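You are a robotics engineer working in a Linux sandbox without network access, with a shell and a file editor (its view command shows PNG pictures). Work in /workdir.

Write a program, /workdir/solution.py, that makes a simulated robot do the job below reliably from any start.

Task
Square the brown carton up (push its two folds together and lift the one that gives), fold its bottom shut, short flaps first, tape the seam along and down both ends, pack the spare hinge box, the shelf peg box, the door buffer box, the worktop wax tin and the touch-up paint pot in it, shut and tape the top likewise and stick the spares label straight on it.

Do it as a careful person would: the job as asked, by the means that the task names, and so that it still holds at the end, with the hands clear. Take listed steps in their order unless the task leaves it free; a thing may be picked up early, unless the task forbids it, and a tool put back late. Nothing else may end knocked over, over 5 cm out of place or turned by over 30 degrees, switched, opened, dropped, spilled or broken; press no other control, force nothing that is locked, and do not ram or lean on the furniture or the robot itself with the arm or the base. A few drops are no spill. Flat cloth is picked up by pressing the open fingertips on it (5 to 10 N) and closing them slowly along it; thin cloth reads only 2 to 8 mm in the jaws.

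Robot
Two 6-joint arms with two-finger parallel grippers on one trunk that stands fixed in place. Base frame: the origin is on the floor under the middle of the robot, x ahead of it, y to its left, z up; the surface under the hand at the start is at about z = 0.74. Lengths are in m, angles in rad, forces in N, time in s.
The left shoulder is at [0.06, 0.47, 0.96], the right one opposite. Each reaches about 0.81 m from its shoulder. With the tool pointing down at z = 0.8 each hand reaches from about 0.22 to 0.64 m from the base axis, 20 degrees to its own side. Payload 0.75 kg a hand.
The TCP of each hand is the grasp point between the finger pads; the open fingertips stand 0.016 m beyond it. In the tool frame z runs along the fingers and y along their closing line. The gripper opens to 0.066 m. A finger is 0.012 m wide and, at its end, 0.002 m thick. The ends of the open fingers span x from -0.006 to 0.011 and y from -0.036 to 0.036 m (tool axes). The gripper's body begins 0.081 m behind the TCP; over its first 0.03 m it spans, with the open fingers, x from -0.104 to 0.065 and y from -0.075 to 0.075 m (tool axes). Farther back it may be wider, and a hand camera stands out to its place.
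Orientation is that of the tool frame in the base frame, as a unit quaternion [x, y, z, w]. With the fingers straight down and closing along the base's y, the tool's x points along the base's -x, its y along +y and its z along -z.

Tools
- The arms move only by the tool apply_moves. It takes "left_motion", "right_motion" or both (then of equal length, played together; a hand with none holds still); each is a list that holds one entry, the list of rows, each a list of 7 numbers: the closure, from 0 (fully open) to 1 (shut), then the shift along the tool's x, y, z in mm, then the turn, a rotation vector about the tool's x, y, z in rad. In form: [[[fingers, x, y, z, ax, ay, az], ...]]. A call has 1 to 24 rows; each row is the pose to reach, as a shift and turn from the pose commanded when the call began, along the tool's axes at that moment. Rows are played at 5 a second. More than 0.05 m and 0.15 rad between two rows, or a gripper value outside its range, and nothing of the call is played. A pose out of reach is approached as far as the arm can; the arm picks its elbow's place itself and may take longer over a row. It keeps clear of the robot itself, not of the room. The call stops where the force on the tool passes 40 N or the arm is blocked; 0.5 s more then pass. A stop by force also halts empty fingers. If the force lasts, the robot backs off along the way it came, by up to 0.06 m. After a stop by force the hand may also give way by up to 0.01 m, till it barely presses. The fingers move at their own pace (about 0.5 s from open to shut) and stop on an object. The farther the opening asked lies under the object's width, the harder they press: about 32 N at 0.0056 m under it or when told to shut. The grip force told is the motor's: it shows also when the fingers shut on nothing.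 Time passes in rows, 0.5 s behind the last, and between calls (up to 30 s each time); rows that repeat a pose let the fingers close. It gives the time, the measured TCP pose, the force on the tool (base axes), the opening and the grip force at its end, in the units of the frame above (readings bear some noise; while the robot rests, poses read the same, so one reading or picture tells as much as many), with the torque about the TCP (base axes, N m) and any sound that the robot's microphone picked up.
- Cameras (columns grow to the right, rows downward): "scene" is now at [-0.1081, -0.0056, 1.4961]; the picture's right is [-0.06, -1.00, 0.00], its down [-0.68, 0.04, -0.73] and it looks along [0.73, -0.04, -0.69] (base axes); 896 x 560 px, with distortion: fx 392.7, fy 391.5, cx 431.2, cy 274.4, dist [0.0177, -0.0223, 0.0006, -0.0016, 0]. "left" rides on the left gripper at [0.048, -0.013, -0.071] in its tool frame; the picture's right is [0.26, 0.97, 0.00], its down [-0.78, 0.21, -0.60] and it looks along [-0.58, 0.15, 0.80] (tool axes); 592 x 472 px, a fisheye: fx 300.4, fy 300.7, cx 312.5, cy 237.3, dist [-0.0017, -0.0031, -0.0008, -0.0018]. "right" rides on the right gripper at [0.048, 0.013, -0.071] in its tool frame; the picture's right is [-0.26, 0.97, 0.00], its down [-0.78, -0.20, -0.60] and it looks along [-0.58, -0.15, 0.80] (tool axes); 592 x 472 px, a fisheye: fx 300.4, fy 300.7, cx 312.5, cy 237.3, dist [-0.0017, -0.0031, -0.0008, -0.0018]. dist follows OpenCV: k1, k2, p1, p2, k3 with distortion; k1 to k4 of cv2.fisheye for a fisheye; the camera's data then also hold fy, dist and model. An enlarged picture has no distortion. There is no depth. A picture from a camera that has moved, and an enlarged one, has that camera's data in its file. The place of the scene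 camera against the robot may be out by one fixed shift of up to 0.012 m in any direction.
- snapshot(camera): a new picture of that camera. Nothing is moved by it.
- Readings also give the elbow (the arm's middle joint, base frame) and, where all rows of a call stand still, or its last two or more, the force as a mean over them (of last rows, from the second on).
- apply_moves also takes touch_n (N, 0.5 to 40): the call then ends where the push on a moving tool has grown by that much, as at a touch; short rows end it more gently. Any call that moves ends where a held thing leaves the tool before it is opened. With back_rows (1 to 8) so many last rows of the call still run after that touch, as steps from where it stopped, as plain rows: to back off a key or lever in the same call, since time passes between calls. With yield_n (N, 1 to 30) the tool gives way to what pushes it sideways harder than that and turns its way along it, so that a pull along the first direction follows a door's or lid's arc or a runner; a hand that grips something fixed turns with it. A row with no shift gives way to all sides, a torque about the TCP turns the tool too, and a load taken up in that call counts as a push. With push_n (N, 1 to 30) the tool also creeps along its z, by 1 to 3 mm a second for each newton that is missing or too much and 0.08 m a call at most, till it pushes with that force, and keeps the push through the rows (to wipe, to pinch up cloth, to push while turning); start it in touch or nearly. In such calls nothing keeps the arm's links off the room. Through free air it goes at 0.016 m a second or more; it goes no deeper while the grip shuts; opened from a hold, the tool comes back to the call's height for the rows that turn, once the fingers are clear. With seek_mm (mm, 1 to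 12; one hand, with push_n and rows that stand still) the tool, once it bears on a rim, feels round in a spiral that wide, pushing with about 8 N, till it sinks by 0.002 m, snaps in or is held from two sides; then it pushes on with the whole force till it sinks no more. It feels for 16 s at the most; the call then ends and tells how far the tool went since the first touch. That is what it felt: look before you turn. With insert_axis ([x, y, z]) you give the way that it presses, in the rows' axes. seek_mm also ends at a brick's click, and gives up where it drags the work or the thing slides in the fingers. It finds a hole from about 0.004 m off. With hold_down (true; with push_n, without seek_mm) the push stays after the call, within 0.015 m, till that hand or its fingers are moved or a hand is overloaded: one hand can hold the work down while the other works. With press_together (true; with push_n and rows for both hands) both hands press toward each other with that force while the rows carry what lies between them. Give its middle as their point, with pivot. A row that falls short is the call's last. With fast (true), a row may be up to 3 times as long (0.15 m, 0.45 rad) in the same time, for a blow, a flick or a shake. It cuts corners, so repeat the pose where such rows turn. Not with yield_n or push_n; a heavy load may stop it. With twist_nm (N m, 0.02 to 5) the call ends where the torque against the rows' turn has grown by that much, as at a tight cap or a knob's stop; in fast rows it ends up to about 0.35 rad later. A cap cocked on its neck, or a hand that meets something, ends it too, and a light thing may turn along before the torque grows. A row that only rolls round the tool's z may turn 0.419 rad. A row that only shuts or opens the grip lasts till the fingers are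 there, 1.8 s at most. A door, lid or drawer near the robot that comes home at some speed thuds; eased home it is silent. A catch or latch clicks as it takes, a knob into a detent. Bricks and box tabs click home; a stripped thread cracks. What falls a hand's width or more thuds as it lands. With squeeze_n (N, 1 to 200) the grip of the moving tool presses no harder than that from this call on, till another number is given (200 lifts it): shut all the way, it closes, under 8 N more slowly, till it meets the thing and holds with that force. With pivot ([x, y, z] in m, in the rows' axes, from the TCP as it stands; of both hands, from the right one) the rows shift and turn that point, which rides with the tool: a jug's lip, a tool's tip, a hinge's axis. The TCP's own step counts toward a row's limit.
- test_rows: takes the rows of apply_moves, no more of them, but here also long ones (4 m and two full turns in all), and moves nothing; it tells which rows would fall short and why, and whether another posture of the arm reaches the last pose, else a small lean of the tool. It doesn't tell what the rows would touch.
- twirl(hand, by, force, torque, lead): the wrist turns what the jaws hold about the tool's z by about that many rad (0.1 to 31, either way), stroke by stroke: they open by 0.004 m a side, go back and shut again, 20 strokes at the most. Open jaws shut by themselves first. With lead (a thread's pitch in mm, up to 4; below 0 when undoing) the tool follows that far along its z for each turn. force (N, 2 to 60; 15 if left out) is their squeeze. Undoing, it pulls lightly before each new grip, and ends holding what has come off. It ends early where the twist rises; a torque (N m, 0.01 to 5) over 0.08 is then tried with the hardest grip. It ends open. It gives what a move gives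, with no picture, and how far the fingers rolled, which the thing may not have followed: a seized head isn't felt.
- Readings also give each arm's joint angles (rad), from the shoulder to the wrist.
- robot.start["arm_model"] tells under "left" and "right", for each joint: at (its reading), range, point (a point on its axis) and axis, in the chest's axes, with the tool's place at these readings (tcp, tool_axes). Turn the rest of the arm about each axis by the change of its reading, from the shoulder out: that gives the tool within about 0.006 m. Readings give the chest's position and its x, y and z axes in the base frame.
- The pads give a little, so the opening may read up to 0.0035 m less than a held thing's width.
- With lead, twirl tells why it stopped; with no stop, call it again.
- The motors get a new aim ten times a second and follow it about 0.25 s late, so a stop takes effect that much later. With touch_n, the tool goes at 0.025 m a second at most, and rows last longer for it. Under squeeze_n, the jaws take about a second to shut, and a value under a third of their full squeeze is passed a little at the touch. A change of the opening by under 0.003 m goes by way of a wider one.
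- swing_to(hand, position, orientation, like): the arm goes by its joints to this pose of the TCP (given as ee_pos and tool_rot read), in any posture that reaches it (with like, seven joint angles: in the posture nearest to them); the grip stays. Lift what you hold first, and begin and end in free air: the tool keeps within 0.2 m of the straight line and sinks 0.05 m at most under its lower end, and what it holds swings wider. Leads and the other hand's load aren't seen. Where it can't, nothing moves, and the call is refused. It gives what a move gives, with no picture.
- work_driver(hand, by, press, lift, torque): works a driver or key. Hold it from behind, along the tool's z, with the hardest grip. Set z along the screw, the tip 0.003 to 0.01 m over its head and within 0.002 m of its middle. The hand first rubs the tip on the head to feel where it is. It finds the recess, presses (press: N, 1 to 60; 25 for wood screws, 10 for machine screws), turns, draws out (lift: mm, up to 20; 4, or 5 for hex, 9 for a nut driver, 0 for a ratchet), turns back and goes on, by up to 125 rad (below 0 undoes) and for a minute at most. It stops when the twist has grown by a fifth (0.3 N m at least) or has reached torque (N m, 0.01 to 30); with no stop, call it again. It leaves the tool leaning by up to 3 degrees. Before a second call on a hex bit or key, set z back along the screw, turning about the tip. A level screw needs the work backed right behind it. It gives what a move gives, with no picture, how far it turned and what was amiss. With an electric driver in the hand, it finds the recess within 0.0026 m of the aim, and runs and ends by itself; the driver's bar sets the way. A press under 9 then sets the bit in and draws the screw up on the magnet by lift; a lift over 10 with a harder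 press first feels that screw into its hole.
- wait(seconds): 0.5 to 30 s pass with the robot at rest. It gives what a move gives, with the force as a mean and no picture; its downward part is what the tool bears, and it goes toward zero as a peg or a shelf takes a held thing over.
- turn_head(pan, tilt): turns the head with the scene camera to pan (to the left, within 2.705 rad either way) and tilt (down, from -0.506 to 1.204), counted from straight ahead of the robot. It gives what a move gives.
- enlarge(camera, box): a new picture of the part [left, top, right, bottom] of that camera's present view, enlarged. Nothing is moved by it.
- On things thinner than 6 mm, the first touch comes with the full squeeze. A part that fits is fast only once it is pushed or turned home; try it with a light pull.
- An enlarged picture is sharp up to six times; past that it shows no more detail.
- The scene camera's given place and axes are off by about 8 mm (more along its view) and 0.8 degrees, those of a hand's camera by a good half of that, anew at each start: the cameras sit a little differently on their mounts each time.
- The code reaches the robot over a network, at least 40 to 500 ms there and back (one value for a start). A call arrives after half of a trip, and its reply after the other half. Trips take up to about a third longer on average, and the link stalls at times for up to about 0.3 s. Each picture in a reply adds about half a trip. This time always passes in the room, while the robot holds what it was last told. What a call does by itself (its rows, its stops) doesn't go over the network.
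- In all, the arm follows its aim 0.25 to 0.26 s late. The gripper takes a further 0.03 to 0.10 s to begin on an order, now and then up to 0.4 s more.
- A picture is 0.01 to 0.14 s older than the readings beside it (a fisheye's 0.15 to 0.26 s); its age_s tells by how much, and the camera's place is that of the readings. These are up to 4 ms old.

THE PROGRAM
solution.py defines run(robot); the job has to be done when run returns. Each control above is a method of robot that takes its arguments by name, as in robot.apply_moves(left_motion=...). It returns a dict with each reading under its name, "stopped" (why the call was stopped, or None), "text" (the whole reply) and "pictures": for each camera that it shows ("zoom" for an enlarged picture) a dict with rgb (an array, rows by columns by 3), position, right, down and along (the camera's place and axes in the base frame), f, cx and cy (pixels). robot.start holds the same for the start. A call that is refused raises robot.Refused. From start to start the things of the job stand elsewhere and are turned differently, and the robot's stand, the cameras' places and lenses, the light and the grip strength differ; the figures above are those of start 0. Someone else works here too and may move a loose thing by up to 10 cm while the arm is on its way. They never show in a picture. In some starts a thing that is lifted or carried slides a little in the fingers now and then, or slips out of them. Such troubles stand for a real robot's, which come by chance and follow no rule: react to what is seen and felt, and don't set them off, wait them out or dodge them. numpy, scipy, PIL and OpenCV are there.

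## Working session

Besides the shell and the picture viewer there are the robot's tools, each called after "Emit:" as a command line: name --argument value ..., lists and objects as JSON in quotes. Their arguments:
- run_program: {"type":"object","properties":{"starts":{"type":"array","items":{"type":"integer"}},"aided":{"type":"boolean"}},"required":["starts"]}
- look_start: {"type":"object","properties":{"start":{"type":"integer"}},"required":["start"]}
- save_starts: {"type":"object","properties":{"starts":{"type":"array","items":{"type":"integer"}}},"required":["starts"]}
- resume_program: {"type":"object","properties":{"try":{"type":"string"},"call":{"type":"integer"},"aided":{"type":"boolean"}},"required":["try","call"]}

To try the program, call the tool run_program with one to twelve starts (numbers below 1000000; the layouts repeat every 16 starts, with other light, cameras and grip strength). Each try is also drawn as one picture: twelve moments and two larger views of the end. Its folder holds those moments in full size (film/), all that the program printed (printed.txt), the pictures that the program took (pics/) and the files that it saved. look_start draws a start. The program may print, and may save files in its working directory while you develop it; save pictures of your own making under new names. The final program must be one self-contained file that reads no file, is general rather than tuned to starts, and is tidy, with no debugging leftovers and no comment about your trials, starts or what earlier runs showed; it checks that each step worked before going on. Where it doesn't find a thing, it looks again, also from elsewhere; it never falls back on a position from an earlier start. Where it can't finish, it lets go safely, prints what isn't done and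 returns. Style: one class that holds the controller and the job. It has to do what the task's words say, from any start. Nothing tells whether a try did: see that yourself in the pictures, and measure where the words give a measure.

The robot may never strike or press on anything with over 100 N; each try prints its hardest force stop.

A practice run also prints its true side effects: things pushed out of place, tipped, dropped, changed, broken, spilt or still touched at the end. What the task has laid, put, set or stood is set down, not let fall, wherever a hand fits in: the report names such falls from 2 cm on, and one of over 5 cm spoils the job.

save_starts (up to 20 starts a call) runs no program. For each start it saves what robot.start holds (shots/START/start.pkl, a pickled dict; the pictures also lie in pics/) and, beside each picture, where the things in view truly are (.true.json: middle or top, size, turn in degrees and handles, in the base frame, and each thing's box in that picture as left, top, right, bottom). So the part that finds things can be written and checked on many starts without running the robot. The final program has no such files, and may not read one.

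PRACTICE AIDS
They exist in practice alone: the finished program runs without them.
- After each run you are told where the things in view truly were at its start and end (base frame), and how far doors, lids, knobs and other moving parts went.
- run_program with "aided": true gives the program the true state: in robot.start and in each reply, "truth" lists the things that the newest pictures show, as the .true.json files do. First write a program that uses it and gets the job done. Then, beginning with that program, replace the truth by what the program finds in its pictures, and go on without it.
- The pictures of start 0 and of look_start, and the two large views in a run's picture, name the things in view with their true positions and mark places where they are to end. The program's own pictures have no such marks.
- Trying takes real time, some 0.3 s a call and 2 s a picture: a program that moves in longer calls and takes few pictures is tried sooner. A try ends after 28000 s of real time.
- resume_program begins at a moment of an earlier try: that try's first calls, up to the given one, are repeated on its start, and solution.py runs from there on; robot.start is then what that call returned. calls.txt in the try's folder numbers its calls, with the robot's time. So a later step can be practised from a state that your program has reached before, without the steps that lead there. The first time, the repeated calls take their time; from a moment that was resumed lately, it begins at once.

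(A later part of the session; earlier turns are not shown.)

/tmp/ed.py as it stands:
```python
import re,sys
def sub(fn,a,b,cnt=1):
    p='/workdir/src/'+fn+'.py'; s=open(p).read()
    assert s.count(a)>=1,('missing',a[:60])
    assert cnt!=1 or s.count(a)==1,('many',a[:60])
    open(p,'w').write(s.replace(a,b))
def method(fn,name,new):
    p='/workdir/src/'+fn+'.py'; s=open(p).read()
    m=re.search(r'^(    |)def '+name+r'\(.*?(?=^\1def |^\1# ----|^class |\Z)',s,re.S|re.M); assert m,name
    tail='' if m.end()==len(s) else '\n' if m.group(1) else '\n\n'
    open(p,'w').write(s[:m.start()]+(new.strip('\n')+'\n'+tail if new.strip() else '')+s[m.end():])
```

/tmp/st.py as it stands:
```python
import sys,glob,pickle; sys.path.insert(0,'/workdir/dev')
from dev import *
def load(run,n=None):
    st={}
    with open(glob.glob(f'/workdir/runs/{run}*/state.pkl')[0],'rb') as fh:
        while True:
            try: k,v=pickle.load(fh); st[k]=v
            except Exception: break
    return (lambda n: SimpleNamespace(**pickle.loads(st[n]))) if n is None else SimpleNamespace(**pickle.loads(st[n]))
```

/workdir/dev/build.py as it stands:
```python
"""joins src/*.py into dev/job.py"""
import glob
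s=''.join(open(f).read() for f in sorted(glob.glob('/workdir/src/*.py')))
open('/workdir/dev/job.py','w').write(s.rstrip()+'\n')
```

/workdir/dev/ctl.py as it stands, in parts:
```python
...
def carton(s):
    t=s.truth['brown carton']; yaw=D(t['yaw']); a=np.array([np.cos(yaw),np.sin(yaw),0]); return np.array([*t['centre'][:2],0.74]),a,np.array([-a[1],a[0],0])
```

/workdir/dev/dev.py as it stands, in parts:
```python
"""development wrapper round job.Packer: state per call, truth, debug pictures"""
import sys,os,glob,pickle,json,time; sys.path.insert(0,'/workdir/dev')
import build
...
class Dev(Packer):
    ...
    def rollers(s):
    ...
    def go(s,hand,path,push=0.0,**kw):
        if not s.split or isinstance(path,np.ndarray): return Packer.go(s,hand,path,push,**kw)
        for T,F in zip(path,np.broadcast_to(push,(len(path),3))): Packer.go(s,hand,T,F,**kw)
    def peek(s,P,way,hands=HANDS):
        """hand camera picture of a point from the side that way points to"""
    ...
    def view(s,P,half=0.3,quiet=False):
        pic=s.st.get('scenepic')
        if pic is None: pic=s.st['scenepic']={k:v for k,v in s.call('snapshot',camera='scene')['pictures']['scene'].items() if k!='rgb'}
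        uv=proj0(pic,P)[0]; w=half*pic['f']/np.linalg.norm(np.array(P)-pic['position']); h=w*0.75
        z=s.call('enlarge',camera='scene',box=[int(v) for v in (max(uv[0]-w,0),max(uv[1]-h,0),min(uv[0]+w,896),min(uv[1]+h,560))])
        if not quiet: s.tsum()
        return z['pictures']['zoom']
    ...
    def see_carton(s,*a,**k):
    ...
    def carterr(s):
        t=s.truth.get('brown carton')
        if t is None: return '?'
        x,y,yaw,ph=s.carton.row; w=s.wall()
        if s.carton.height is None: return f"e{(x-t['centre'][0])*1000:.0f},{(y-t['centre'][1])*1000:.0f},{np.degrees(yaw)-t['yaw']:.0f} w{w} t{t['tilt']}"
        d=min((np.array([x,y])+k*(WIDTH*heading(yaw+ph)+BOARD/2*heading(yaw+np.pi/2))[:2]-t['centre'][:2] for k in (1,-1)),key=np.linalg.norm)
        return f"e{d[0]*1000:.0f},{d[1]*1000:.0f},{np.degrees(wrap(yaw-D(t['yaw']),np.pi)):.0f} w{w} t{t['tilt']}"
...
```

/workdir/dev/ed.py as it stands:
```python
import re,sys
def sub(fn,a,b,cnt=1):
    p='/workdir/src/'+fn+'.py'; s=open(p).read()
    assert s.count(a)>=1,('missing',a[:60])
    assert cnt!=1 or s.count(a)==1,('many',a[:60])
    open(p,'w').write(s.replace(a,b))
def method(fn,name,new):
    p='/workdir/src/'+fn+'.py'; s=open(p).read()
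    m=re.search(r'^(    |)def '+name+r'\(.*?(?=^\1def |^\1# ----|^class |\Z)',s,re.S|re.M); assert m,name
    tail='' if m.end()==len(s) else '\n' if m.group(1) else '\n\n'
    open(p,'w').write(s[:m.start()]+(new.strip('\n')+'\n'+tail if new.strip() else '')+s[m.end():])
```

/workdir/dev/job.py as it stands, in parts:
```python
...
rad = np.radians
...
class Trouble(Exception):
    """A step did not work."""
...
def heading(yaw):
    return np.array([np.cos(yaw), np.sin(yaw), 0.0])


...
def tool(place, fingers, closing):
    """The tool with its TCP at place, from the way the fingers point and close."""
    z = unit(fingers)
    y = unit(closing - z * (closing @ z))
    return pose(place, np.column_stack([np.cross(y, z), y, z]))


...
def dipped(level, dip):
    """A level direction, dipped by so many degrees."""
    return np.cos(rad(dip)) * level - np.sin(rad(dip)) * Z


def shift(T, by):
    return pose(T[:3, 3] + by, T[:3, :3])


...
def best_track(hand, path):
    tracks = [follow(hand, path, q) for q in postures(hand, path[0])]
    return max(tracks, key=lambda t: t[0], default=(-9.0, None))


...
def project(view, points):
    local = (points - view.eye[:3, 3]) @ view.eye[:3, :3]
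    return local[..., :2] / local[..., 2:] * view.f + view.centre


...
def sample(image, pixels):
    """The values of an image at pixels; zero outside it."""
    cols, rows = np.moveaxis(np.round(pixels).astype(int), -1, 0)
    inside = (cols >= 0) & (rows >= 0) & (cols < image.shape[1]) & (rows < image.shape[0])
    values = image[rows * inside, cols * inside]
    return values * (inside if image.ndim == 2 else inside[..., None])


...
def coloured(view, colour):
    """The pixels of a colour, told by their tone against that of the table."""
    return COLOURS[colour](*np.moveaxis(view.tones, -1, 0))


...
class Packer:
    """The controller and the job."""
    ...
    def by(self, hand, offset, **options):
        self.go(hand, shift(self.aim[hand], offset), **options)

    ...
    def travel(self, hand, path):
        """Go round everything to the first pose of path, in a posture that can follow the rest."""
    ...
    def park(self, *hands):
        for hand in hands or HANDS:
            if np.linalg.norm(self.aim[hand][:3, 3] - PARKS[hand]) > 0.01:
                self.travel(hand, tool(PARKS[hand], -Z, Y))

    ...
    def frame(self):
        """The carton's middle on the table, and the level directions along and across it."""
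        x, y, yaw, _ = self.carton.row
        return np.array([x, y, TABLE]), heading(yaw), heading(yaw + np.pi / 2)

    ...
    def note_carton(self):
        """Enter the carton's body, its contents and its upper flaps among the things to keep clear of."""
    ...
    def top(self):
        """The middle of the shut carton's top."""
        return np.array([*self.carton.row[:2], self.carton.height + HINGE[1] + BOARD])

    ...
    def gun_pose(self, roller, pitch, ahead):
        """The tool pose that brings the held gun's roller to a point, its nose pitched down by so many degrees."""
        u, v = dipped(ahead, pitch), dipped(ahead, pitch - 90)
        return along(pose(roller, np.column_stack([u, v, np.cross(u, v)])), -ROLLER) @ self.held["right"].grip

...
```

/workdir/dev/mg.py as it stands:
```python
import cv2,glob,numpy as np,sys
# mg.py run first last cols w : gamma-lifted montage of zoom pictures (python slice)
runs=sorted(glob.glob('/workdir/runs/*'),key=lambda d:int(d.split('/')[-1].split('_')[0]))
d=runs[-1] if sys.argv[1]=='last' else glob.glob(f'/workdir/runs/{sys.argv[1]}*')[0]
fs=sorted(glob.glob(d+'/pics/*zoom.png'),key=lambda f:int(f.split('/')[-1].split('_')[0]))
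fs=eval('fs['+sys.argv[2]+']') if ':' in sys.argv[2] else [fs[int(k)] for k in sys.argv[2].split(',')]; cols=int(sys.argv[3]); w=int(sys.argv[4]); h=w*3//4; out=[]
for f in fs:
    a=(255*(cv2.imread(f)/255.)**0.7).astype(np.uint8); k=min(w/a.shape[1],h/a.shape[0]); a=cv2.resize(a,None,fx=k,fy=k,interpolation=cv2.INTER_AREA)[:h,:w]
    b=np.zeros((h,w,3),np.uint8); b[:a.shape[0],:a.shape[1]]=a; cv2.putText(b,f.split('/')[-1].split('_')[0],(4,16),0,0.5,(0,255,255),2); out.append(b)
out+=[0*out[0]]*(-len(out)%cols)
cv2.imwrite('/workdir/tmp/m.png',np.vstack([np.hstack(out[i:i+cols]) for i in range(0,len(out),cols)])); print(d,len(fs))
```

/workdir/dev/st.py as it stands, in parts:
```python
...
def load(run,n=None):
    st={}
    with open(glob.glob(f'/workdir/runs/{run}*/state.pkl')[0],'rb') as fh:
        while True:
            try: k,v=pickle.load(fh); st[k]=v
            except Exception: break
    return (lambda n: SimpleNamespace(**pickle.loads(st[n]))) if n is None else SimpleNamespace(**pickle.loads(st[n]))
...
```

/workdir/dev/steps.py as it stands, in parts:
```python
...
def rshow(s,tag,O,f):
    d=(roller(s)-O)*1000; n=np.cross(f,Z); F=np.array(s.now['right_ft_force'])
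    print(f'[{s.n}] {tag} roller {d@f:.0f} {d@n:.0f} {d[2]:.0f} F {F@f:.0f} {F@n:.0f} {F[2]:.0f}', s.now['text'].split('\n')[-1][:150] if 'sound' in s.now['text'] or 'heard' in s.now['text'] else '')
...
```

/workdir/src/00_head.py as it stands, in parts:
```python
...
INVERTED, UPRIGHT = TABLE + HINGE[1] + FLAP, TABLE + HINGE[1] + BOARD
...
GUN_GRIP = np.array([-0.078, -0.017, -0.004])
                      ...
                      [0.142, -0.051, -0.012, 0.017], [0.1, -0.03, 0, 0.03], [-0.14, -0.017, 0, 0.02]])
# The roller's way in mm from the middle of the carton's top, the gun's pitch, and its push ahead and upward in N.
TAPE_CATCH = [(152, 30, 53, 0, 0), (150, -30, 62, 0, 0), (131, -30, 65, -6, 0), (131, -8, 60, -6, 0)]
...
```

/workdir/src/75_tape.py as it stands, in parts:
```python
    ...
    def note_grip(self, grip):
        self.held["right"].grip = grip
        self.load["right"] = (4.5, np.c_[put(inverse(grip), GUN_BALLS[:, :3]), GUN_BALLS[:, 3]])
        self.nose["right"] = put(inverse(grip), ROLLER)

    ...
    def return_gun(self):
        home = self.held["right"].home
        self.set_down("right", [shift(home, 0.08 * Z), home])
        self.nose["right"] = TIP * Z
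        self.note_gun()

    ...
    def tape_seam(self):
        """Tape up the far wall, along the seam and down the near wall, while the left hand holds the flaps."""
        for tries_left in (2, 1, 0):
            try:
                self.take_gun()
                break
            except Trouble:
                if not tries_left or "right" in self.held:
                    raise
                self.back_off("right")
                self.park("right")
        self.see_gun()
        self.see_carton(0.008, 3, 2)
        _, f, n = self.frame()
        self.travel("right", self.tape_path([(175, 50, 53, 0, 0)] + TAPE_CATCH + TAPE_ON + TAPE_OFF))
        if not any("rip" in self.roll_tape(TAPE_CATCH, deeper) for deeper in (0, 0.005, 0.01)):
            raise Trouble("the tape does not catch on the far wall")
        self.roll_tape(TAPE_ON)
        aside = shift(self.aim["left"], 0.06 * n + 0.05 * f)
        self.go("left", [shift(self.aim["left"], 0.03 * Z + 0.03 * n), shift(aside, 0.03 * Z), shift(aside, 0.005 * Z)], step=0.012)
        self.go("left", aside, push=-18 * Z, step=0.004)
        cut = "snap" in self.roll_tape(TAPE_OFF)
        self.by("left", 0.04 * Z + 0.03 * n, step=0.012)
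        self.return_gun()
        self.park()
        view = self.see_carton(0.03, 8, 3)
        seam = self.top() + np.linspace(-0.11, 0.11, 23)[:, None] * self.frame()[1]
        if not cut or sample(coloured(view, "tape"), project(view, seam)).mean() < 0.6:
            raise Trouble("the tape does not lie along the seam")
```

```bash
cd /workdir; python3 - <<'E'
import sys,re; sys.path.insert(0,'dev')
from ed import *
method('75_tape','tape_path','''
    def tape_path(self, marks):
        f, yaw = self.frame()[1], self.carton.row[2]
        return [self.gun_pose(self.top() + (x * f + z * Z) / 1000, pitch, heading(yaw + rad(skew))) for x, z, pitch, skew, _, _ in marks]
''')
method('75_tape','roll_tape','''
    def roll_tape(self, marks):
        """Lead the roller along marks, and tell what was heard meanwhile."""
        self.heard, f = "", self.frame()[1]
        self.go("right", self.tape_path(marks), [ahead * f + up * Z for *_, ahead, up in marks], step=0.006, turn=0.04)
        return self.heard
''')
E
cat > solution.py <<'E'
import sys; sys.path.insert(0,'/workdir/dev')
from dev import *
def run(robot):
    s=Dev(robot,('106_start13',410)); s.see_carton(0.01,3); _,f,n=s.frame(); P=s.top()+0.13*f
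    s.go('left',s.aim['left'],push=-22*Z)
    def st(tag,marks):
        h=s.roll_tape(marks).replace('heard: ',' ')
        now=s.now; s.view(P,0.12,True); s.now=now; print(s.n,tag,s.rollers(),np.round(np.array([f,n,Z])@s.now['right_ft_force']),s.carterr()[:7],h); return 'snap' in h
    M=[(175,50,53,-10,0,0),(160,25,56,-10,0,0),(160,-44,64,-10,0,0),(135,-44,66,-10,-5,0),(123,-44,66,-10,-5,0),(123,-20,64,-8,-5,2),(124,5,60,-3,-5,2),(124,20,56,0,-3,0),(112,20,56,0,0,0),(104,6,56,0,0,-4),(80,4,60,0,0,-7),(35,4,64,0,0,-7)]
    print(best_track('right',s.tape_path(M))[0]); s.travel('right',s.tape_path(M)); s.roll_tape(M[1:2])
    for m in M[2:]: st(str(m[:2]),[m])
    s.roll_tape([(20,40,60,0,0,0),(-60,90,50,0,0,0)]); s.park('right'); s.by('left',0.05*Z); s.park('left'); s.peek(P-0.03*Z,f)
E
```

```text
(no output)
```

Emit:
resume_program --try "104_start13" --call 410 --aided true

```text
start 13: the program ran to its end; ended at 942 s after 34 calls; force stops 0; side effects: spares gun is still touched; picture: runs/110_start13/film.png
truly, at the start (base frame, m): brown carton middle [0.487, -0.142, 0.742], turned -112.0 degrees; spare hinge box middle [0.392, 0.192, 0.757], turned 100.0 degrees; brown carton inside top [0.445, -0.126, 0.828], turned -112.0 degrees; shelf peg box middle [0.338, 0.027, 0.753], turned -52.0 degrees; door buffer box middle [0.494, 0.179, 0.755], turned -62.0 degrees; worktop wax tin middle [0.37, 0.286, 0.753], turned -118.0 degrees; touch-up paint pot middle [0.48, 0.069, 0.765], turned -167.0 degrees; spares label middle [0.609, 0.121, 0.815], turned -94.0 degrees; brown carton left bottom flap middle [0.416, -0.076, 0.749], turned to 0.0 degrees (shut 90.0, open 0.0); brown carton front bottom flap middle [0.399, -0.107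, 0.742], turned to 0.0 degrees (shut 90.0, open 0.0); brown carton back bottom flap middle [0.337, -0.265, 0.752], turned to 0.0 degrees (shut 90.0, open 0.0); brown carton left wall middle [0.499, -0.109, 0.749], turned to 2.0 degrees (shut 90.0, open 0.0); label feeder middle [0.635, 0.119, 0.777], turned -94.0 degrees; brown carton back wall middle [0.424, -0.3, 0.752], turned to 178.0 degrees (shut 90.0, open 0.0); brown carton left top flap middle [0.583, -0.143, 0.749], turned to 0.0 degrees (shut 90.0, open 0.0); brown carton front top flap middle [0.574, -0.177, 0.742], turned to 0.0 degrees (shut 90.0, open 0.0)
truly, at the end (base frame, m): brown carton middle [0.34, -0.098, 0.876], turned -132.0 degrees; spare hinge box middle [0.392, 0.192, 0.757], turned 100.0 degrees; brown carton inside top [0.404, -0.156, 0.921], turned -132.0 degrees; shelf peg box middle [0.46, 0.38, 0.753], turned -134.0 degrees; door buffer box middle [0.494, 0.179, 0.755], turned -62.0 degrees; worktop wax tin middle [0.37, 0.286, 0.753], turned -118.0 degrees; touch-up paint pot middle [0.561, 0.278, 0.765], turned -169.0 degrees; spares label middle [0.609, 0.121, 0.815], turned -94.0 degrees; blue tape gun middle [0.303, -0.646, 1.031], turned -2.0 degrees
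truly, parts that move: brown carton left bottom flap turns from 90 (shut) to 0 (open) degrees: 0 at the start, 0 to 93.4 on the way, 93.2 at the end; brown carton front bottom flap turns from 90 (shut) to 0 (open) degrees: 0 at the start, 0 to 90.4 on the way, 90.3 at the end; brown carton back bottom flap turns from 90 (shut) to 0 (open) degrees: 0 at the start, 0 to 90.6 on the way, 90.5 at the end; brown carton left wall turns from 90 (shut) to 0 (open) degrees: 2 at the start, 2 to 88.7 on the way, 88.7 at the end; brown carton back wall turns from 90 (shut) to 0 (open) degrees: 178 at the start, 91.3 to 178 on the way, 91.3 at the end; brown carton left top flap turns from 90 (shut) to 0 (open) degrees: 0 at the start, 0 to 0 on the way, 0 at the end; brown carton front top flap turns from 90 (shut) to 0 (open) degrees: 0 at the start, 0 to 1 on the way, 1 at the end; brown carton right bottom flap turns from 90 (shut) to 0 (open) degrees: 95.2 at the start, 95.2 to 96.9 on the way, 96.9 at the end
[411] C 0.403 -0.159 48 89 f0.31 e1,-2,-0 w88.7 t90 |90/92 90/88 90/95 90/90
0.5651986175400634
416 (160, -44) est[162,1,-41]p64w-10,-0 true[155,-5,-43]p65w-5,1 g21.8 [-3.  0. -5.] e1,-2,- 
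418 (135, -44) est[130,1,-52]p68w-10,-0 true[138,-5,-50]p64w-8,-1 g22.3 [ 8. -1. -2.] e1,-2,- 
420 (123, -44) est[123,2,-49]p67w-10,-0 true[140,-6,-44]p61w-7,-1 g22.8 [11. -0. -3.] e1,-2,- 
422 (123, -20) est[121,3,-24]p65w-8,-0 true[136,-3,-19]p60w-5,-1 g22.8 [ 5. -0. -6.] e1,-2,-  rip
424 (124, 5) est[119,1,1]p61w-3,-0 true[127,-3,4]p58w-1,-1 g22.2 [ 5. -1. -2.] e1,-2,- 
426 (124, 20) est[122,0,16]p57w-0,-0 true[121,-2,13]p56w2,-1 g21.7 [ 5. -2. -1.] e1,-2,- 
428 (112, 20) est[114,-1,18]p56w-0,-0 true[111,-3,15]p57w4,0 g21.6 [ 3. -1. -2.] e1,-2,- 
430 (104, 6) est[110,1,12]p55w0,-0 true[107,-2,10]p55w3,0 g21.6 [ 3. -0.  3.] e1,-2,-  rip
432 (80, 4) est[82,-1,6]p60w-0,0 true[92,-4,10]p56w3,0 g22.3 [-1.  0.  3.] e1,-2,-  rip
434 (35, 4) est[38,0,6]p63w-0,-0 true[51,-1,10]p59w2,-1 g22.6 [ 4. -0.  3.] e1,-2,-  rip
```

```bash
cd /workdir; python3 dev/mg.py last 2,3,4,5,6,7,10,-1 4 400
```

```text
/workdir/runs/110_start13 8
```

```bash
cd /workdir; ls runs/110*/pics/ | grep png | tr '\n' ' '
```

```text
474_zoom.png 475_zoom.png 480_zoom.png 482_zoom.png 484_zoom.png 486_zoom.png 488_zoom.png 490_zoom.png 492_zoom.png 494_zoom.png 496_zoom.png 498_zoom.png 507_left.png 508_zoom.png 
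```

View /workdir/tmp/m.png

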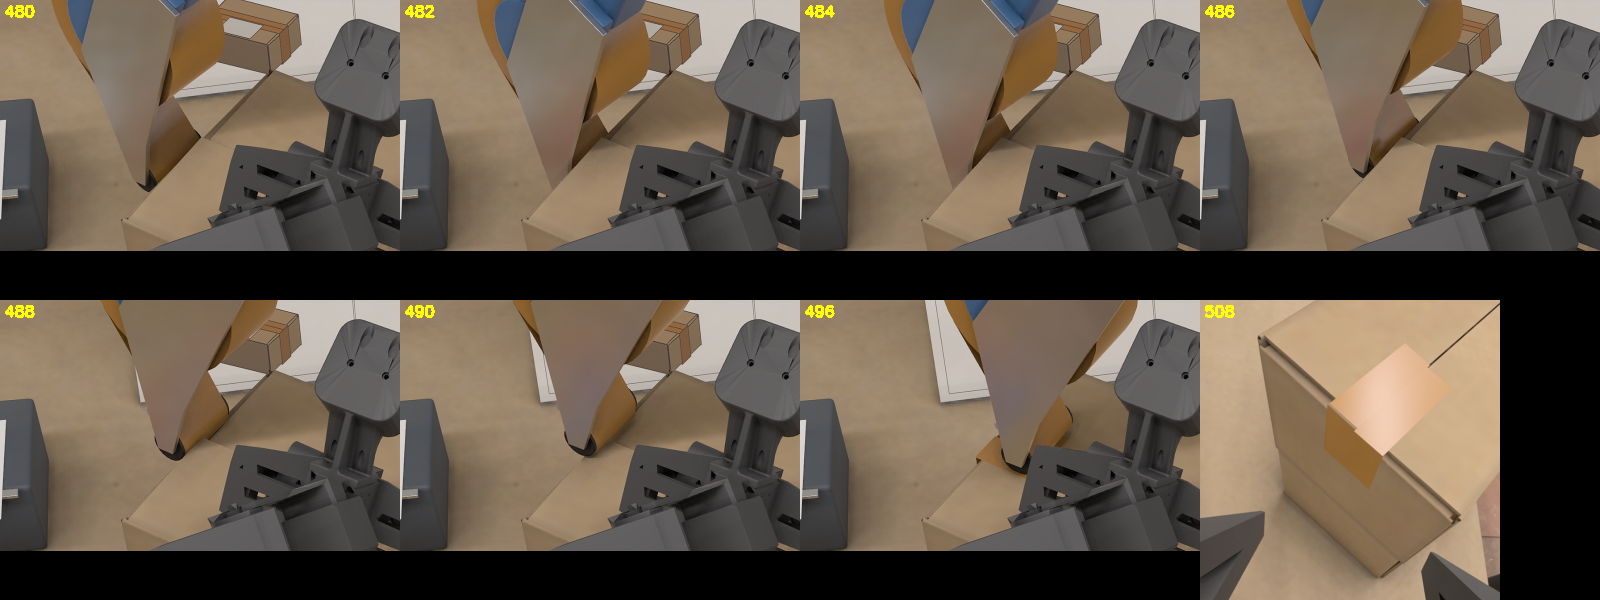

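```bash
cd /workdir; export OMP_NUM_THREADS=1; python3 - <<'E'
import sys,re; sys.path.insert(0,'dev')
from ed import *
p='/workdir/src/00_head.py'; s=open(p).read()
a=s.index("# The roller's way"); b=s.index('LABEL =')
s=s[:a]+'''# The roller's way in mm from the middle of the carton's top, the gun's pitch and skew, and its push ahead and upward
# in N. The way runs inside the card because the gun gives in the jaws; the skew keeps its side plate off the far edge.
TAPE_ON = [(175, 50, 55, -10, 0, 0), (162, 25, 58, -10, 0, 0), (162, -44, 66, -11, 0, 0), (123, -44, 67, -11, -5, 0),
           (123, -20, 64, -8, -5, 2), (124, 5, 60, -3, -5, 2), (124, 20, 56, 0, -3, 0), (114, 20, 56, 0, 0, 0),
           (108, 6, 56, 0, 0, -4), (80, 4, 60, 0, 0, -7), (35, 4, 62, 0, 0, -7)]
TAPE_OFF = [(-40, 3, 54, 0, 0, -7), (-110, 3, 45, 0, 0, -7), (-128, 4, 35, 0, 0, -6), (-141, 2, 30, 0, 0, 0),
            (-141, -12, 29, 0, 0, 0), (-116, -12, 29, 0, 5, 0), (-116, -48, 29, 0, 5, 0), (-135, -46, 45, 0, 2, 0),
            (-165, -30, 52, 0, 0, 0), (-185, 65, 54, 0, 0, 0)]
'''+s[b:]
open(p,'w').write(s)
s=open('/workdir/src/75_tape.py').read()
a=s.index('        self.travel("right", self.tape_path([(175')
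s=s[:a]+'''        self.travel("right", self.tape_path(TAPE_ON + TAPE_OFF))
        self.go("left", self.aim["left"], push=-22 * Z)
        if "rip" not in self.roll_tape(TAPE_ON[1:]):
            raise Trouble("the tape does not catch")
        aside = shift(self.aim["left"], 0.06 * n + 0.05 * f)
        self.go("left", [shift(self.aim["left"], 0.03 * Z + 0.03 * n), shift(aside, 0.03 * Z), shift(aside, 0.005 * Z)], step=0.012)
        self.go("left", aside, push=-24 * Z, step=0.004)
        self.roll_tape(TAPE_OFF)
        self.by("left", 0.04 * Z + 0.03 * n, step=0.012)
        self.return_gun()
        self.park()
        view = self.see_carton(0.03, 8, 3)
        seam = self.top() + np.linspace(0.114, -0.114, 20)[:, None] * self.frame()[1]
        taped = sample(coloured(view, "tape"), project(view, seam))
        if taped.mean() < 0.75 or not (taped[:2].any() and taped[-2:].any()):
            raise Trouble("the tape does not lie along the whole seam")
'''
open('/workdir/src/75_tape.py','w').write(s)
E
cat > /tmp/sw3.py <<'E'
import sys; sys.path.insert(0,'/workdir/dev')
from st import *
st=load('104',411)
s=Packer.__new__(Packer); s.__dict__.update(st.__dict__)
for yaw in (42,47,52):
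 for x,y in ((0.41,-0.145),(0.40,-0.145),(0.42,-0.145),(0.41,-0.135),(0.41,-0.155),(0.42,-0.13)):
  s.carton.row=np.array([x,y,rad(yaw),np.pi/2]); o=''
  for h in (INVERTED,UPRIGHT):
    s.carton.height=h; s.note_carton(); o+=' |'
    for dip in (25,35,45,55):
      s.note_grip(tool(GUN_GRIP,dipped(X,dip),Y)); o+=' '+'/'.join(f"{max(best_track('right',s.tape_path(m))[0],-.99)*100:3.0f}" for m in (TAPE_ON,TAPE_OFF))
  print(yaw,x,y,o)
E
python3 /tmp/sw3.py
```

```text
42 0.41 -0.145  |  35/ 26  40/ 27  42/ 21  43/ 13 |  71/ 10  70/ 18  65/ 27  59/ 27
42 0.4 -0.145  |  43/ 15  47/ 20  50/ 20  51/ 11 |  72/  8  71/ 15  69/ 24  63/ 25
42 0.42 -0.145  |  26/ 33  31/ 32  33/ 23  33/ 14 |  65/ 13  66/ 21  62/ 30  55/ 28
42 0.41 -0.135  |  29/ 31  34/ 33  37/ 26  38/ 17 |  66/  9  67/ 17  63/ 26  57/ 31
42 0.41 -0.155  |  41/ 20  45/ 22  47/ 17  47/  9 |  71/ 11  71/ 20  67/ 28  61/ 23
42 0.42 -0.13  |  13/ 32  21/ 37  24/ 30  25/ 20 |  58/ 11  60/ 19  58/ 28  52/ 34
47 0.41 -0.145  |  31/ 30  33/ 22  33/ 13  31/  4 |  68/ 21  67/ 30  62/ 29  55/ 19
47 0.4 -0.145  |  39/ 24  41/ 20  42/ 11  41/  3 |  71/ 19  70/ 28  65/ 27  58/ 18
47 0.42 -0.145  |  20/ 35  22/ 24  22/ 14  19/  5 |  62/ 24  61/ 33  58/ 30  50/ 20
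47 0.41 -0.135  |  23/ 35  26/ 26  27/ 16  25/  8 |  63/ 20  63/ 29  59/ 32  52/ 23
47 0.41 -0.155  |  37/ 26  38/ 18  38/  9  36/  0 |  71/ 23  69/ 32  64/ 25  57/ 16
47 0.42 -0.13  |   5/ 40   9/ 30   9/ 19   6/ 10 |  55/ 22  54/ 31  52/ 35  47/ 25
52 0.41 -0.145  |  25/ 26  25/ 15  22/  5  17/ -3 |  65/ 34  62/ 33  58/ 22  50/ 13
52 0.4 -0.145  |  34/ 24  34/ 13  33/  4  29/ -4 |  70/ 31  67/ 31  61/ 21  54/ 12
52 0.42 -0.145  |  14/ 27  12/ 16   7/  6  -2/ -3 |  58/ 36  55/ 34  51/ 24  44/ 14
52 0.41 -0.135  |  17/ 29  17/ 18  14/  9   8/ -0 |  60/ 32  58/ 36  54/ 25  47/ 16
52 0.41 -0.155  |  32/ 22  31/ 12  29/  2  24/ -7 |  69/ 35  66/ 30  60/ 20  52/ 10
52 0.42 -0.13  |  -9/ 33 -13/ 21 -99/ 11 -99/  2 |  51/ 34  48/ 39  43/ 28  36/ 18
```

```bash
cd /workdir; wc -l src/*.py dev/dev.py; cat solution.py; cat dev/dev.py
```

```text
    80 src/00_head.py
   211 src/10_geom.py
   284 src/20_vision.py
   268 src/30_motion.py
   191 src/40_eyes.py
   119 src/50_goods.py
   258 src/60_carton.py
   215 src/70_flaps.py
   102 src/75_tape.py
   101 src/80_pack.py
    33 src/90_job.py
   168 dev/dev.py
  2030 total
import sys; sys.path.insert(0,'/workdir/dev')
from dev import *
def run(robot):
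    s=Dev(robot,('106_start13',410)); s.see_carton(0.01,3); _,f,n=s.frame(); P=s.top()+0.13*f
    s.go('left',s.aim['left'],push=-22*Z)
    def st(tag,marks):
        h=s.roll_tape(marks).replace('heard: ',' ')
        now=s.now; s.view(P,0.12,True); s.now=now; print(s.n,tag,s.rollers(),np.round(np.array([f,n,Z])@s.now['right_ft_force']),s.carterr()[:7],h); return 'snap' in h
    M=[(175,50,53,-10,0,0),(160,25,56,-10,0,0),(160,-44,64,-10,0,0),(135,-44,66,-10,-5,0),(123,-44,66,-10,-5,0),(123,-20,64,-8,-5,2),(124,5,60,-3,-5,2),(124,20,56,0,-3,0),(112,20,56,0,0,0),(104,6,56,0,0,-4),(80,4,60,0,0,-7),(35,4,64,0,0,-7)]
    print(best_track('right',s.tape_path(M))[0]); s.travel('right',s.tape_path(M)); s.roll_tape(M[1:2])
    for m in M[2:]: st(str(m[:2]),[m])
    s.roll_tape([(20,40,60,0,0,0),(-60,90,50,0,0,0)]); s.park('right'); s.by('left',0.05*Z); s.park('left'); s.peek(P-0.03*Z,f)
"""development wrapper round job.Packer: state per call, truth, debug pictures"""
import sys,os,glob,pickle,json,time; sys.path.insert(0,'/workdir/dev')
import build
from job import *
import job
np.set_printoptions(precision=4,suppress=True,linewidth=170)
from base import project as proj0
D=np.radians
class Dev(Packer):
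    verbose=False
    SKIP=('robot','now','n','_v')
    def __init__(s,robot,resume=None):
        s.n=0; s.truth={}; s.st={}
        Packer.__init__(s,robot); s.settruth(robot.start)
        if resume and robot.start['clock']>0:
            s.n=resume[1]; st={}
            with open(glob.glob(f'/workdir/runs/{resume[0]}*/state.pkl')[0],'rb') as fh:
                while True:
                    try: k,v=pickle.load(fh); st[k]=v
                    except Exception: break
            for k in sorted(st):
                if k<s.n:
                    with open('state.pkl','ab') as g: pickle.dump((k,st[k]),g)
            s.__dict__.update(pickle.loads(st[s.n]))
    def settruth(s,r):
        if isinstance(r.get('truth'),list):
            s.truth={t['name']:t for t in r['truth']}; s.st.setdefault('seen',{}).update(s.truth)
    def save(s):
        with open('state.pkl','ab') as f: pickle.dump((s.n,pickle.dumps({k:v for k,v in s.__dict__.items() if k not in s.SKIP})),f)
    def call(s,name,**kw):
        s.n+=1
        try: r=Packer.call(s,name,**kw)
        except NoRoom: s.n-=1; raise
        if name in('snapshot','enlarge'): s.settruth(r)
        s.save()
        if s.__class__.watch and name in('apply_moves','wait') and 'travel' not in [f.function for f in __import__('inspect').stack(0)]:
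            now=s.now; s.view(s.__class__.watch[0],s.__class__.watch[1],True); s.now=now; fr=[sys._getframe(k) for k in range(1,8) if len(__import__('inspect').stack(0))>k]
            fr=next((f for f in fr if f.f_code.co_name not in('play','move','go','by','grip','call','go')),fr[-1]); s.brief(f'{fr.f_code.co_name[:6]}:{fr.f_lineno}')
        return r
    watch=None; split=False
    def gun_truth(s):
        t=s.truth.get('blue tape gun'); G0=s.at('right')@inverse(s.held['right'].grip)
        if not t or 'handles' not in t: return None
        c=np.array(t['centre']); h=np.array(t['handles'][0])
        def res(x):
            R=Rotation.from_rotvec(x).as_matrix()@G0[:3,:3]
            return np.r_[(R@[-0.0943,-0.0168,-0.004]-(h-c))/0.0005,wrap(np.arctan2(R[1,0],R[0,0])-D(t['yaw']))/0.008*np.hypot(R[0,0],R[1,0]),(np.arccos(np.clip(R[2,2],-1,1))-D(t['tilt']))/0.008]
        return pose(c,Rotation.from_rotvec(least_squares(res,np.zeros(3)).x).as_matrix()@G0[:3,:3])
    def rollers(s):
        _,f,n=s.frame(); A=np.array([f,n,Z]); o=''; O=s.top(); t=s.truth.get('brown carton')
        for tag,G in (('est',s.at('right')@inverse(s.held['right'].grip)),('true',s.gun_truth())):
            if G is None: continue
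            if tag=='true' and t:
                f=min((k*heading(D(t['yaw'])) for k in (1,-1)),key=lambda v:-v@f); n=np.cross(Z,f); A=np.array([f,n,Z]); c=np.array(t['centre'])
                O=min((c+k*(WIDTH+BOARD/2)*n for k in (1,-1)),key=lambda v:np.linalg.norm(v-O)); O[2]=s.top()[2]
            o+=f"{tag}{(A@(put(G,ROLLER)-O)*1000).round().astype(int).tolist()}p{np.degrees(np.arctan2(-G[2,0],G[:3,0]@f)):.0f}w{np.degrees(G[:3,2]@f):.0f},{np.degrees(G[2,2]):.0f} ".replace(', ',',')
        return o+f"g{s.gap('right')*1000:.1f}"
    def go(s,hand,path,push=0.0,**kw):
        if not s.split or isinstance(path,np.ndarray): return Packer.go(s,hand,path,push,**kw)
        for T,F in zip(path,np.broadcast_to(push,(len(path),3))): Packer.go(s,hand,T,F,**kw)
    def peek(s,P,way,hands=HANDS):
        """hand camera picture of a point from the side that way points to"""
        for h in hands:
            cam=np.array([0.048,-0.013 if h=='left' else 0.013,-0.071]); out=[]
            for d,az,el,dip,tw,roll in product((0.2,0.26),(0,30,-30,50,-50),(35,50),(80,60,40),(0,50,-50,100,-100),(1,-1)):
                w=heading(np.arctan2(way[1],way[0])+rad(az)); eye=P+d*dipped(w,-el); g=heading(np.arctan2(-w[1],-w[0])+rad(tw))
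                T=along(tool(eye,dipped(g,dip),roll*np.cross(Z,g)),-cam)
                if (T[:3,:3]@[-0.58,0,0.8])@unit(P-eye)>0.85: out.append([T])
            try: T=s.choose(h,out,0,near=0.03)
            except NoRoom: continue
            s.closure[h]=0.0; w=Dev.watch; Dev.watch=None; s.travel(h,T); pic=s.call('snapshot',camera=h)['pictures'][h]; d=P-pic['position']
            v=np.array([d@pic['right'],d@pic['down'],d@pic['along']]); r=np.hypot(*v[:2]); uv=v[:2]/r*np.arctan2(r,v[2])*pic['f']+[pic['cx'],pic['cy']]
            s.call('enlarge',camera=h,box=[int(x) for x in (max(uv[0]-130,0),max(uv[1]-100,0),min(uv[0]+130,592),min(uv[1]+100,472))]); s.park(h); Dev.watch=w; return
        print('no peek')
    def ends(s):
        _,f,n=s.frame()
        for k in (1,-1): s.peek(s.top()+k*0.124*f-0.03*Z,k*f,HANDS[::k])
    def brief(s,tag):
        T=s.truth; c=T.get('brown carton'); inv=s.carton.height!=UPRIGHT; names=('left','front','right','back') if inv else ('right','front','left','back')
        fl=' '.join('-' if v is None else f'{v:.0f}' for v in [T.get(f'brown carton {n} {"bottom" if inv else "top"} flap',{}).get('now') for n in names])
        h=' '.join(f"{h[0]}{(s.lag(h)*1000).round().astype(int).tolist()}F{np.round(s.now[h+'_ft_force']).astype(int).tolist()}".replace(' ','') for h in HANDS if np.linalg.norm(s.aim[h][:3,3]-PARKS[h])>0.02)
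        g=T.get('blue tape gun')
        if g and getattr(s.held.get('right'),'name','')=='tape gun' and 'grip' in vars(s.held['right']):
            h=h[h.index('r['):]+' '+s.rollers()
        print(f"{s.n} {tag} {s.carterr()} [{fl}] {h}",*re.findall(r"heard:.*",s.now['text']))
    def look(s,middle,half):
        v=Packer.look(s,middle,half)
        with open('views.pkl','ab') as f: pickle.dump(SimpleNamespace(eye=v.eye,f=v.f,centre=v.centre,size=v.size,table=s.table_tones,n=s.n,truth=s.truth,q={h:s.joints(h) for h in HANDS},gap={h:s.gap(h) for h in HANDS},middle=middle,half=half),f)
        s._v=v; return v
    def do(s,f,*a):
        try: f(*a); s.mark(f.__name__)
        except Trouble as e:
            import traceback; print('TROUBLE',f.__name__,e,[(t.name,t.lineno) for t in traceback.extract_tb(e.__traceback__)][1:4]); s.show(); s.look(WORK+0.1*Z,0.3); raise SystemExit
    def mark(s,tag): s.save(); print(f'== {tag} [{s.n}]')
    def show(s,tag='',hands=HANDS):
        o=f'[{s.n}] {tag}'
        for h in ([hands] if isinstance(hands,str) else hands):
            o+=f' | {h[0]} {s.at(h)[:3,3].round(3)} e{(s.lag(h)*1000).round(1)} {np.degrees(np.linalg.norm(turn_between(s.at(h),s.aim[h]))):.1f}d F{np.round(s.now[h+"_ft_force"])} g{s.gap(h)*1000:.1f}'
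        for l in s.now['text'].split('\n'):
            if not l.startswith(('clock','left_','right_','chest','head pan','left joints','right joints','stops so')) and 'f, cx and cy' not in l: o+=' // '+l
        print(o)
    def view(s,P,half=0.3,quiet=False):
        pic=s.st.get('scenepic')
        if pic is None: pic=s.st['scenepic']={k:v for k,v in s.call('snapshot',camera='scene')['pictures']['scene'].items() if k!='rgb'}
        uv=proj0(pic,P)[0]; w=half*pic['f']/np.linalg.norm(np.array(P)-pic['position']); h=w*0.75
        z=s.call('enlarge',camera='scene',box=[int(v) for v in (max(uv[0]-w,0),max(uv[1]-h,0),min(uv[0]+w,896),min(uv[1]+h,560))])
        if not quiet: s.tsum()
        return z['pictures']['zoom']
    def tsum(s):
        T=s.truth; g=lambda n:T.get("brown carton "+n,{}).get("now"); c=T.get("brown carton")
        f=lambda e:" ".join(k[0].upper()+str(g(k+" "+e+" flap")) for k in ("left","right","front","back") if g(k+" "+e+" flap") is not None)
        print(f"   T[{s.n}] wall",s.wall(),"| bot",f("bottom"),"| top",f("top"),"|","" if not c else (c["centre"],c["yaw"],c["tilt"]))
    def wall(s):
        g=lambda n:s.truth.get("brown carton "+n,{}).get("now")
        return g("left wall") or g("right wall") or (g("back wall") and round(180-g("back wall"),1))
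    def true_things(s):
        for n,t in s.st['seen'].items():
            if 'size' in t and 'centre' in t and not n.startswith('brown') and n!='spares label':
                s.things[n]=(flat(t['centre'],D(t['yaw'])),np.array(t['size'])/2)
    def lying(s):
        t=s.truth['brown carton']; a=heading(D(t['yaw'])); return np.array([*t['centre'][:2],0.74]),a,np.cross(Z,a)
    def choose(s,hand,paths,closure=None,without=(),**kw):
        try: return Packer.choose(s,hand,paths,closure,without,**kw)
        except Trouble:
            names=['table']+[n for n in s.things if n not in without]+['other']
            for p in paths[:4*s.verbose]:
                room,tr=best_track(hand,p)
                c=None if tr is None else s.clearances(hand,tr,closure,('table',*without)).min(axis=0)
                print('# room',round(room,2),None if tr is None else (len(tr),{n:round(float(v),3) for n,v in zip(names,c) if v<0.01}))
            raise
    def see_carton(s,*a,**k):
        k0=k.get('least',0.2); t0=time.time()
        try: v=Packer.see_carton(s,*a,**k)
        finally:
            v=s.__dict__.pop('_v'); 
            lines=carton_points(carton_lines(v,s.faces(),s.carton.row,s.carton.height),[s.carton.row],s.carton.height)[0]
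            s.overlay(v,lines); r=s.carton.row
            print(f'[{s.n}] C {r[0]:.3f} {r[1]:.3f} {np.degrees(r[2]):.0f} {np.degrees(r[3]):.0f} f{edge_fit(v,lines):.2f} {s.carterr()}{s.flaperr()}')
        return v
    def overlay(s,v,lines):
        im=v.rgb.copy()
        for l in project(v,lines): cv2.line(im,tuple((l[0]*16).astype(int)),tuple(((l[0]+0.4*(l[1]-l[0]))*16).astype(int)),(0,255,255),1,cv2.LINE_AA,4)
        cv2.imwrite(f'o{s.n:04d}.jpg',im[...,::-1])
    def flaperr(s):
        if s.carton.height is None: return ''
        inv=s.carton.height==INVERTED; names=('left','front','right','back') if inv else ('right','front','left','back')
        t=[s.truth.get(f'brown carton {n} {"bottom" if inv else "top"} flap',{}).get('now') for n in names]
        return ' |'+' '.join(f'{np.degrees(b):.0f}/'+('-' if v is None else f'{v:.0f}') for b,v in zip(s.carton.upper,t))
    def carterr(s):
        t=s.truth.get('brown carton')
        if t is None: return '?'
        x,y,yaw,ph=s.carton.row; w=s.wall()
        if s.carton.height is None: return f"e{(x-t['centre'][0])*1000:.0f},{(y-t['centre'][1])*1000:.0f},{np.degrees(yaw)-t['yaw']:.0f} w{w} t{t['tilt']}"
        d=min((np.array([x,y])+k*(WIDTH*heading(yaw+ph)+BOARD/2*heading(yaw+np.pi/2))[:2]-t['centre'][:2] for k in (1,-1)),key=np.linalg.norm)
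        return f"e{d[0]*1000:.0f},{d[1]*1000:.0f},{np.degrees(wrap(yaw-D(t['yaw']),np.pi)):.0f} w{w} t{t['tilt']}"
    def report(s):
        for n,(T,h) in s.things.items():
            t=s.st.get('seen',{}).get({'tape gun':'blue tape gun'}.get(n,n))
            if n=='tape gun': T=s.gun
            if n=='label feeder': t=s.st.get('seen',{}).get('spares label'); T=s.label@flat([0,0,0],-np.pi/2)
            if t and 'centre' in t: print(n[:12],((T[:3,3]-t['centre'])*1000).round(1)[:2],round(float(np.degrees(wrap(yaw_of(T)-D(t['yaw']),np.pi))),1),end='; ')
        print('edge',round(s.edge,3),round(s.left_edge,3),'leaflet',s.things['leaflet'][0][:2,3].round(2),round(np.degrees(yaw_of(s.things['leaflet'][0]))),s.things['leaflet'][1].round(2))
    def rate_site(s,m,y):
        r=Packer.rate_site(s,m,y)
        return r
    def touch_table(s,h,T):
        try: return Packer.touch_table(s,h,T)
        finally: print(f'[{s.n}] touch {h} {T[:2,3].round(2)} z {(finger_ends(s.at(h),s.gap(h))[:,2].min()-0.74)*1000:.1f} lag {s.lag(h)[2]*1000:.1f} F {np.round(s.now[h+"_ft_force"])}')
```

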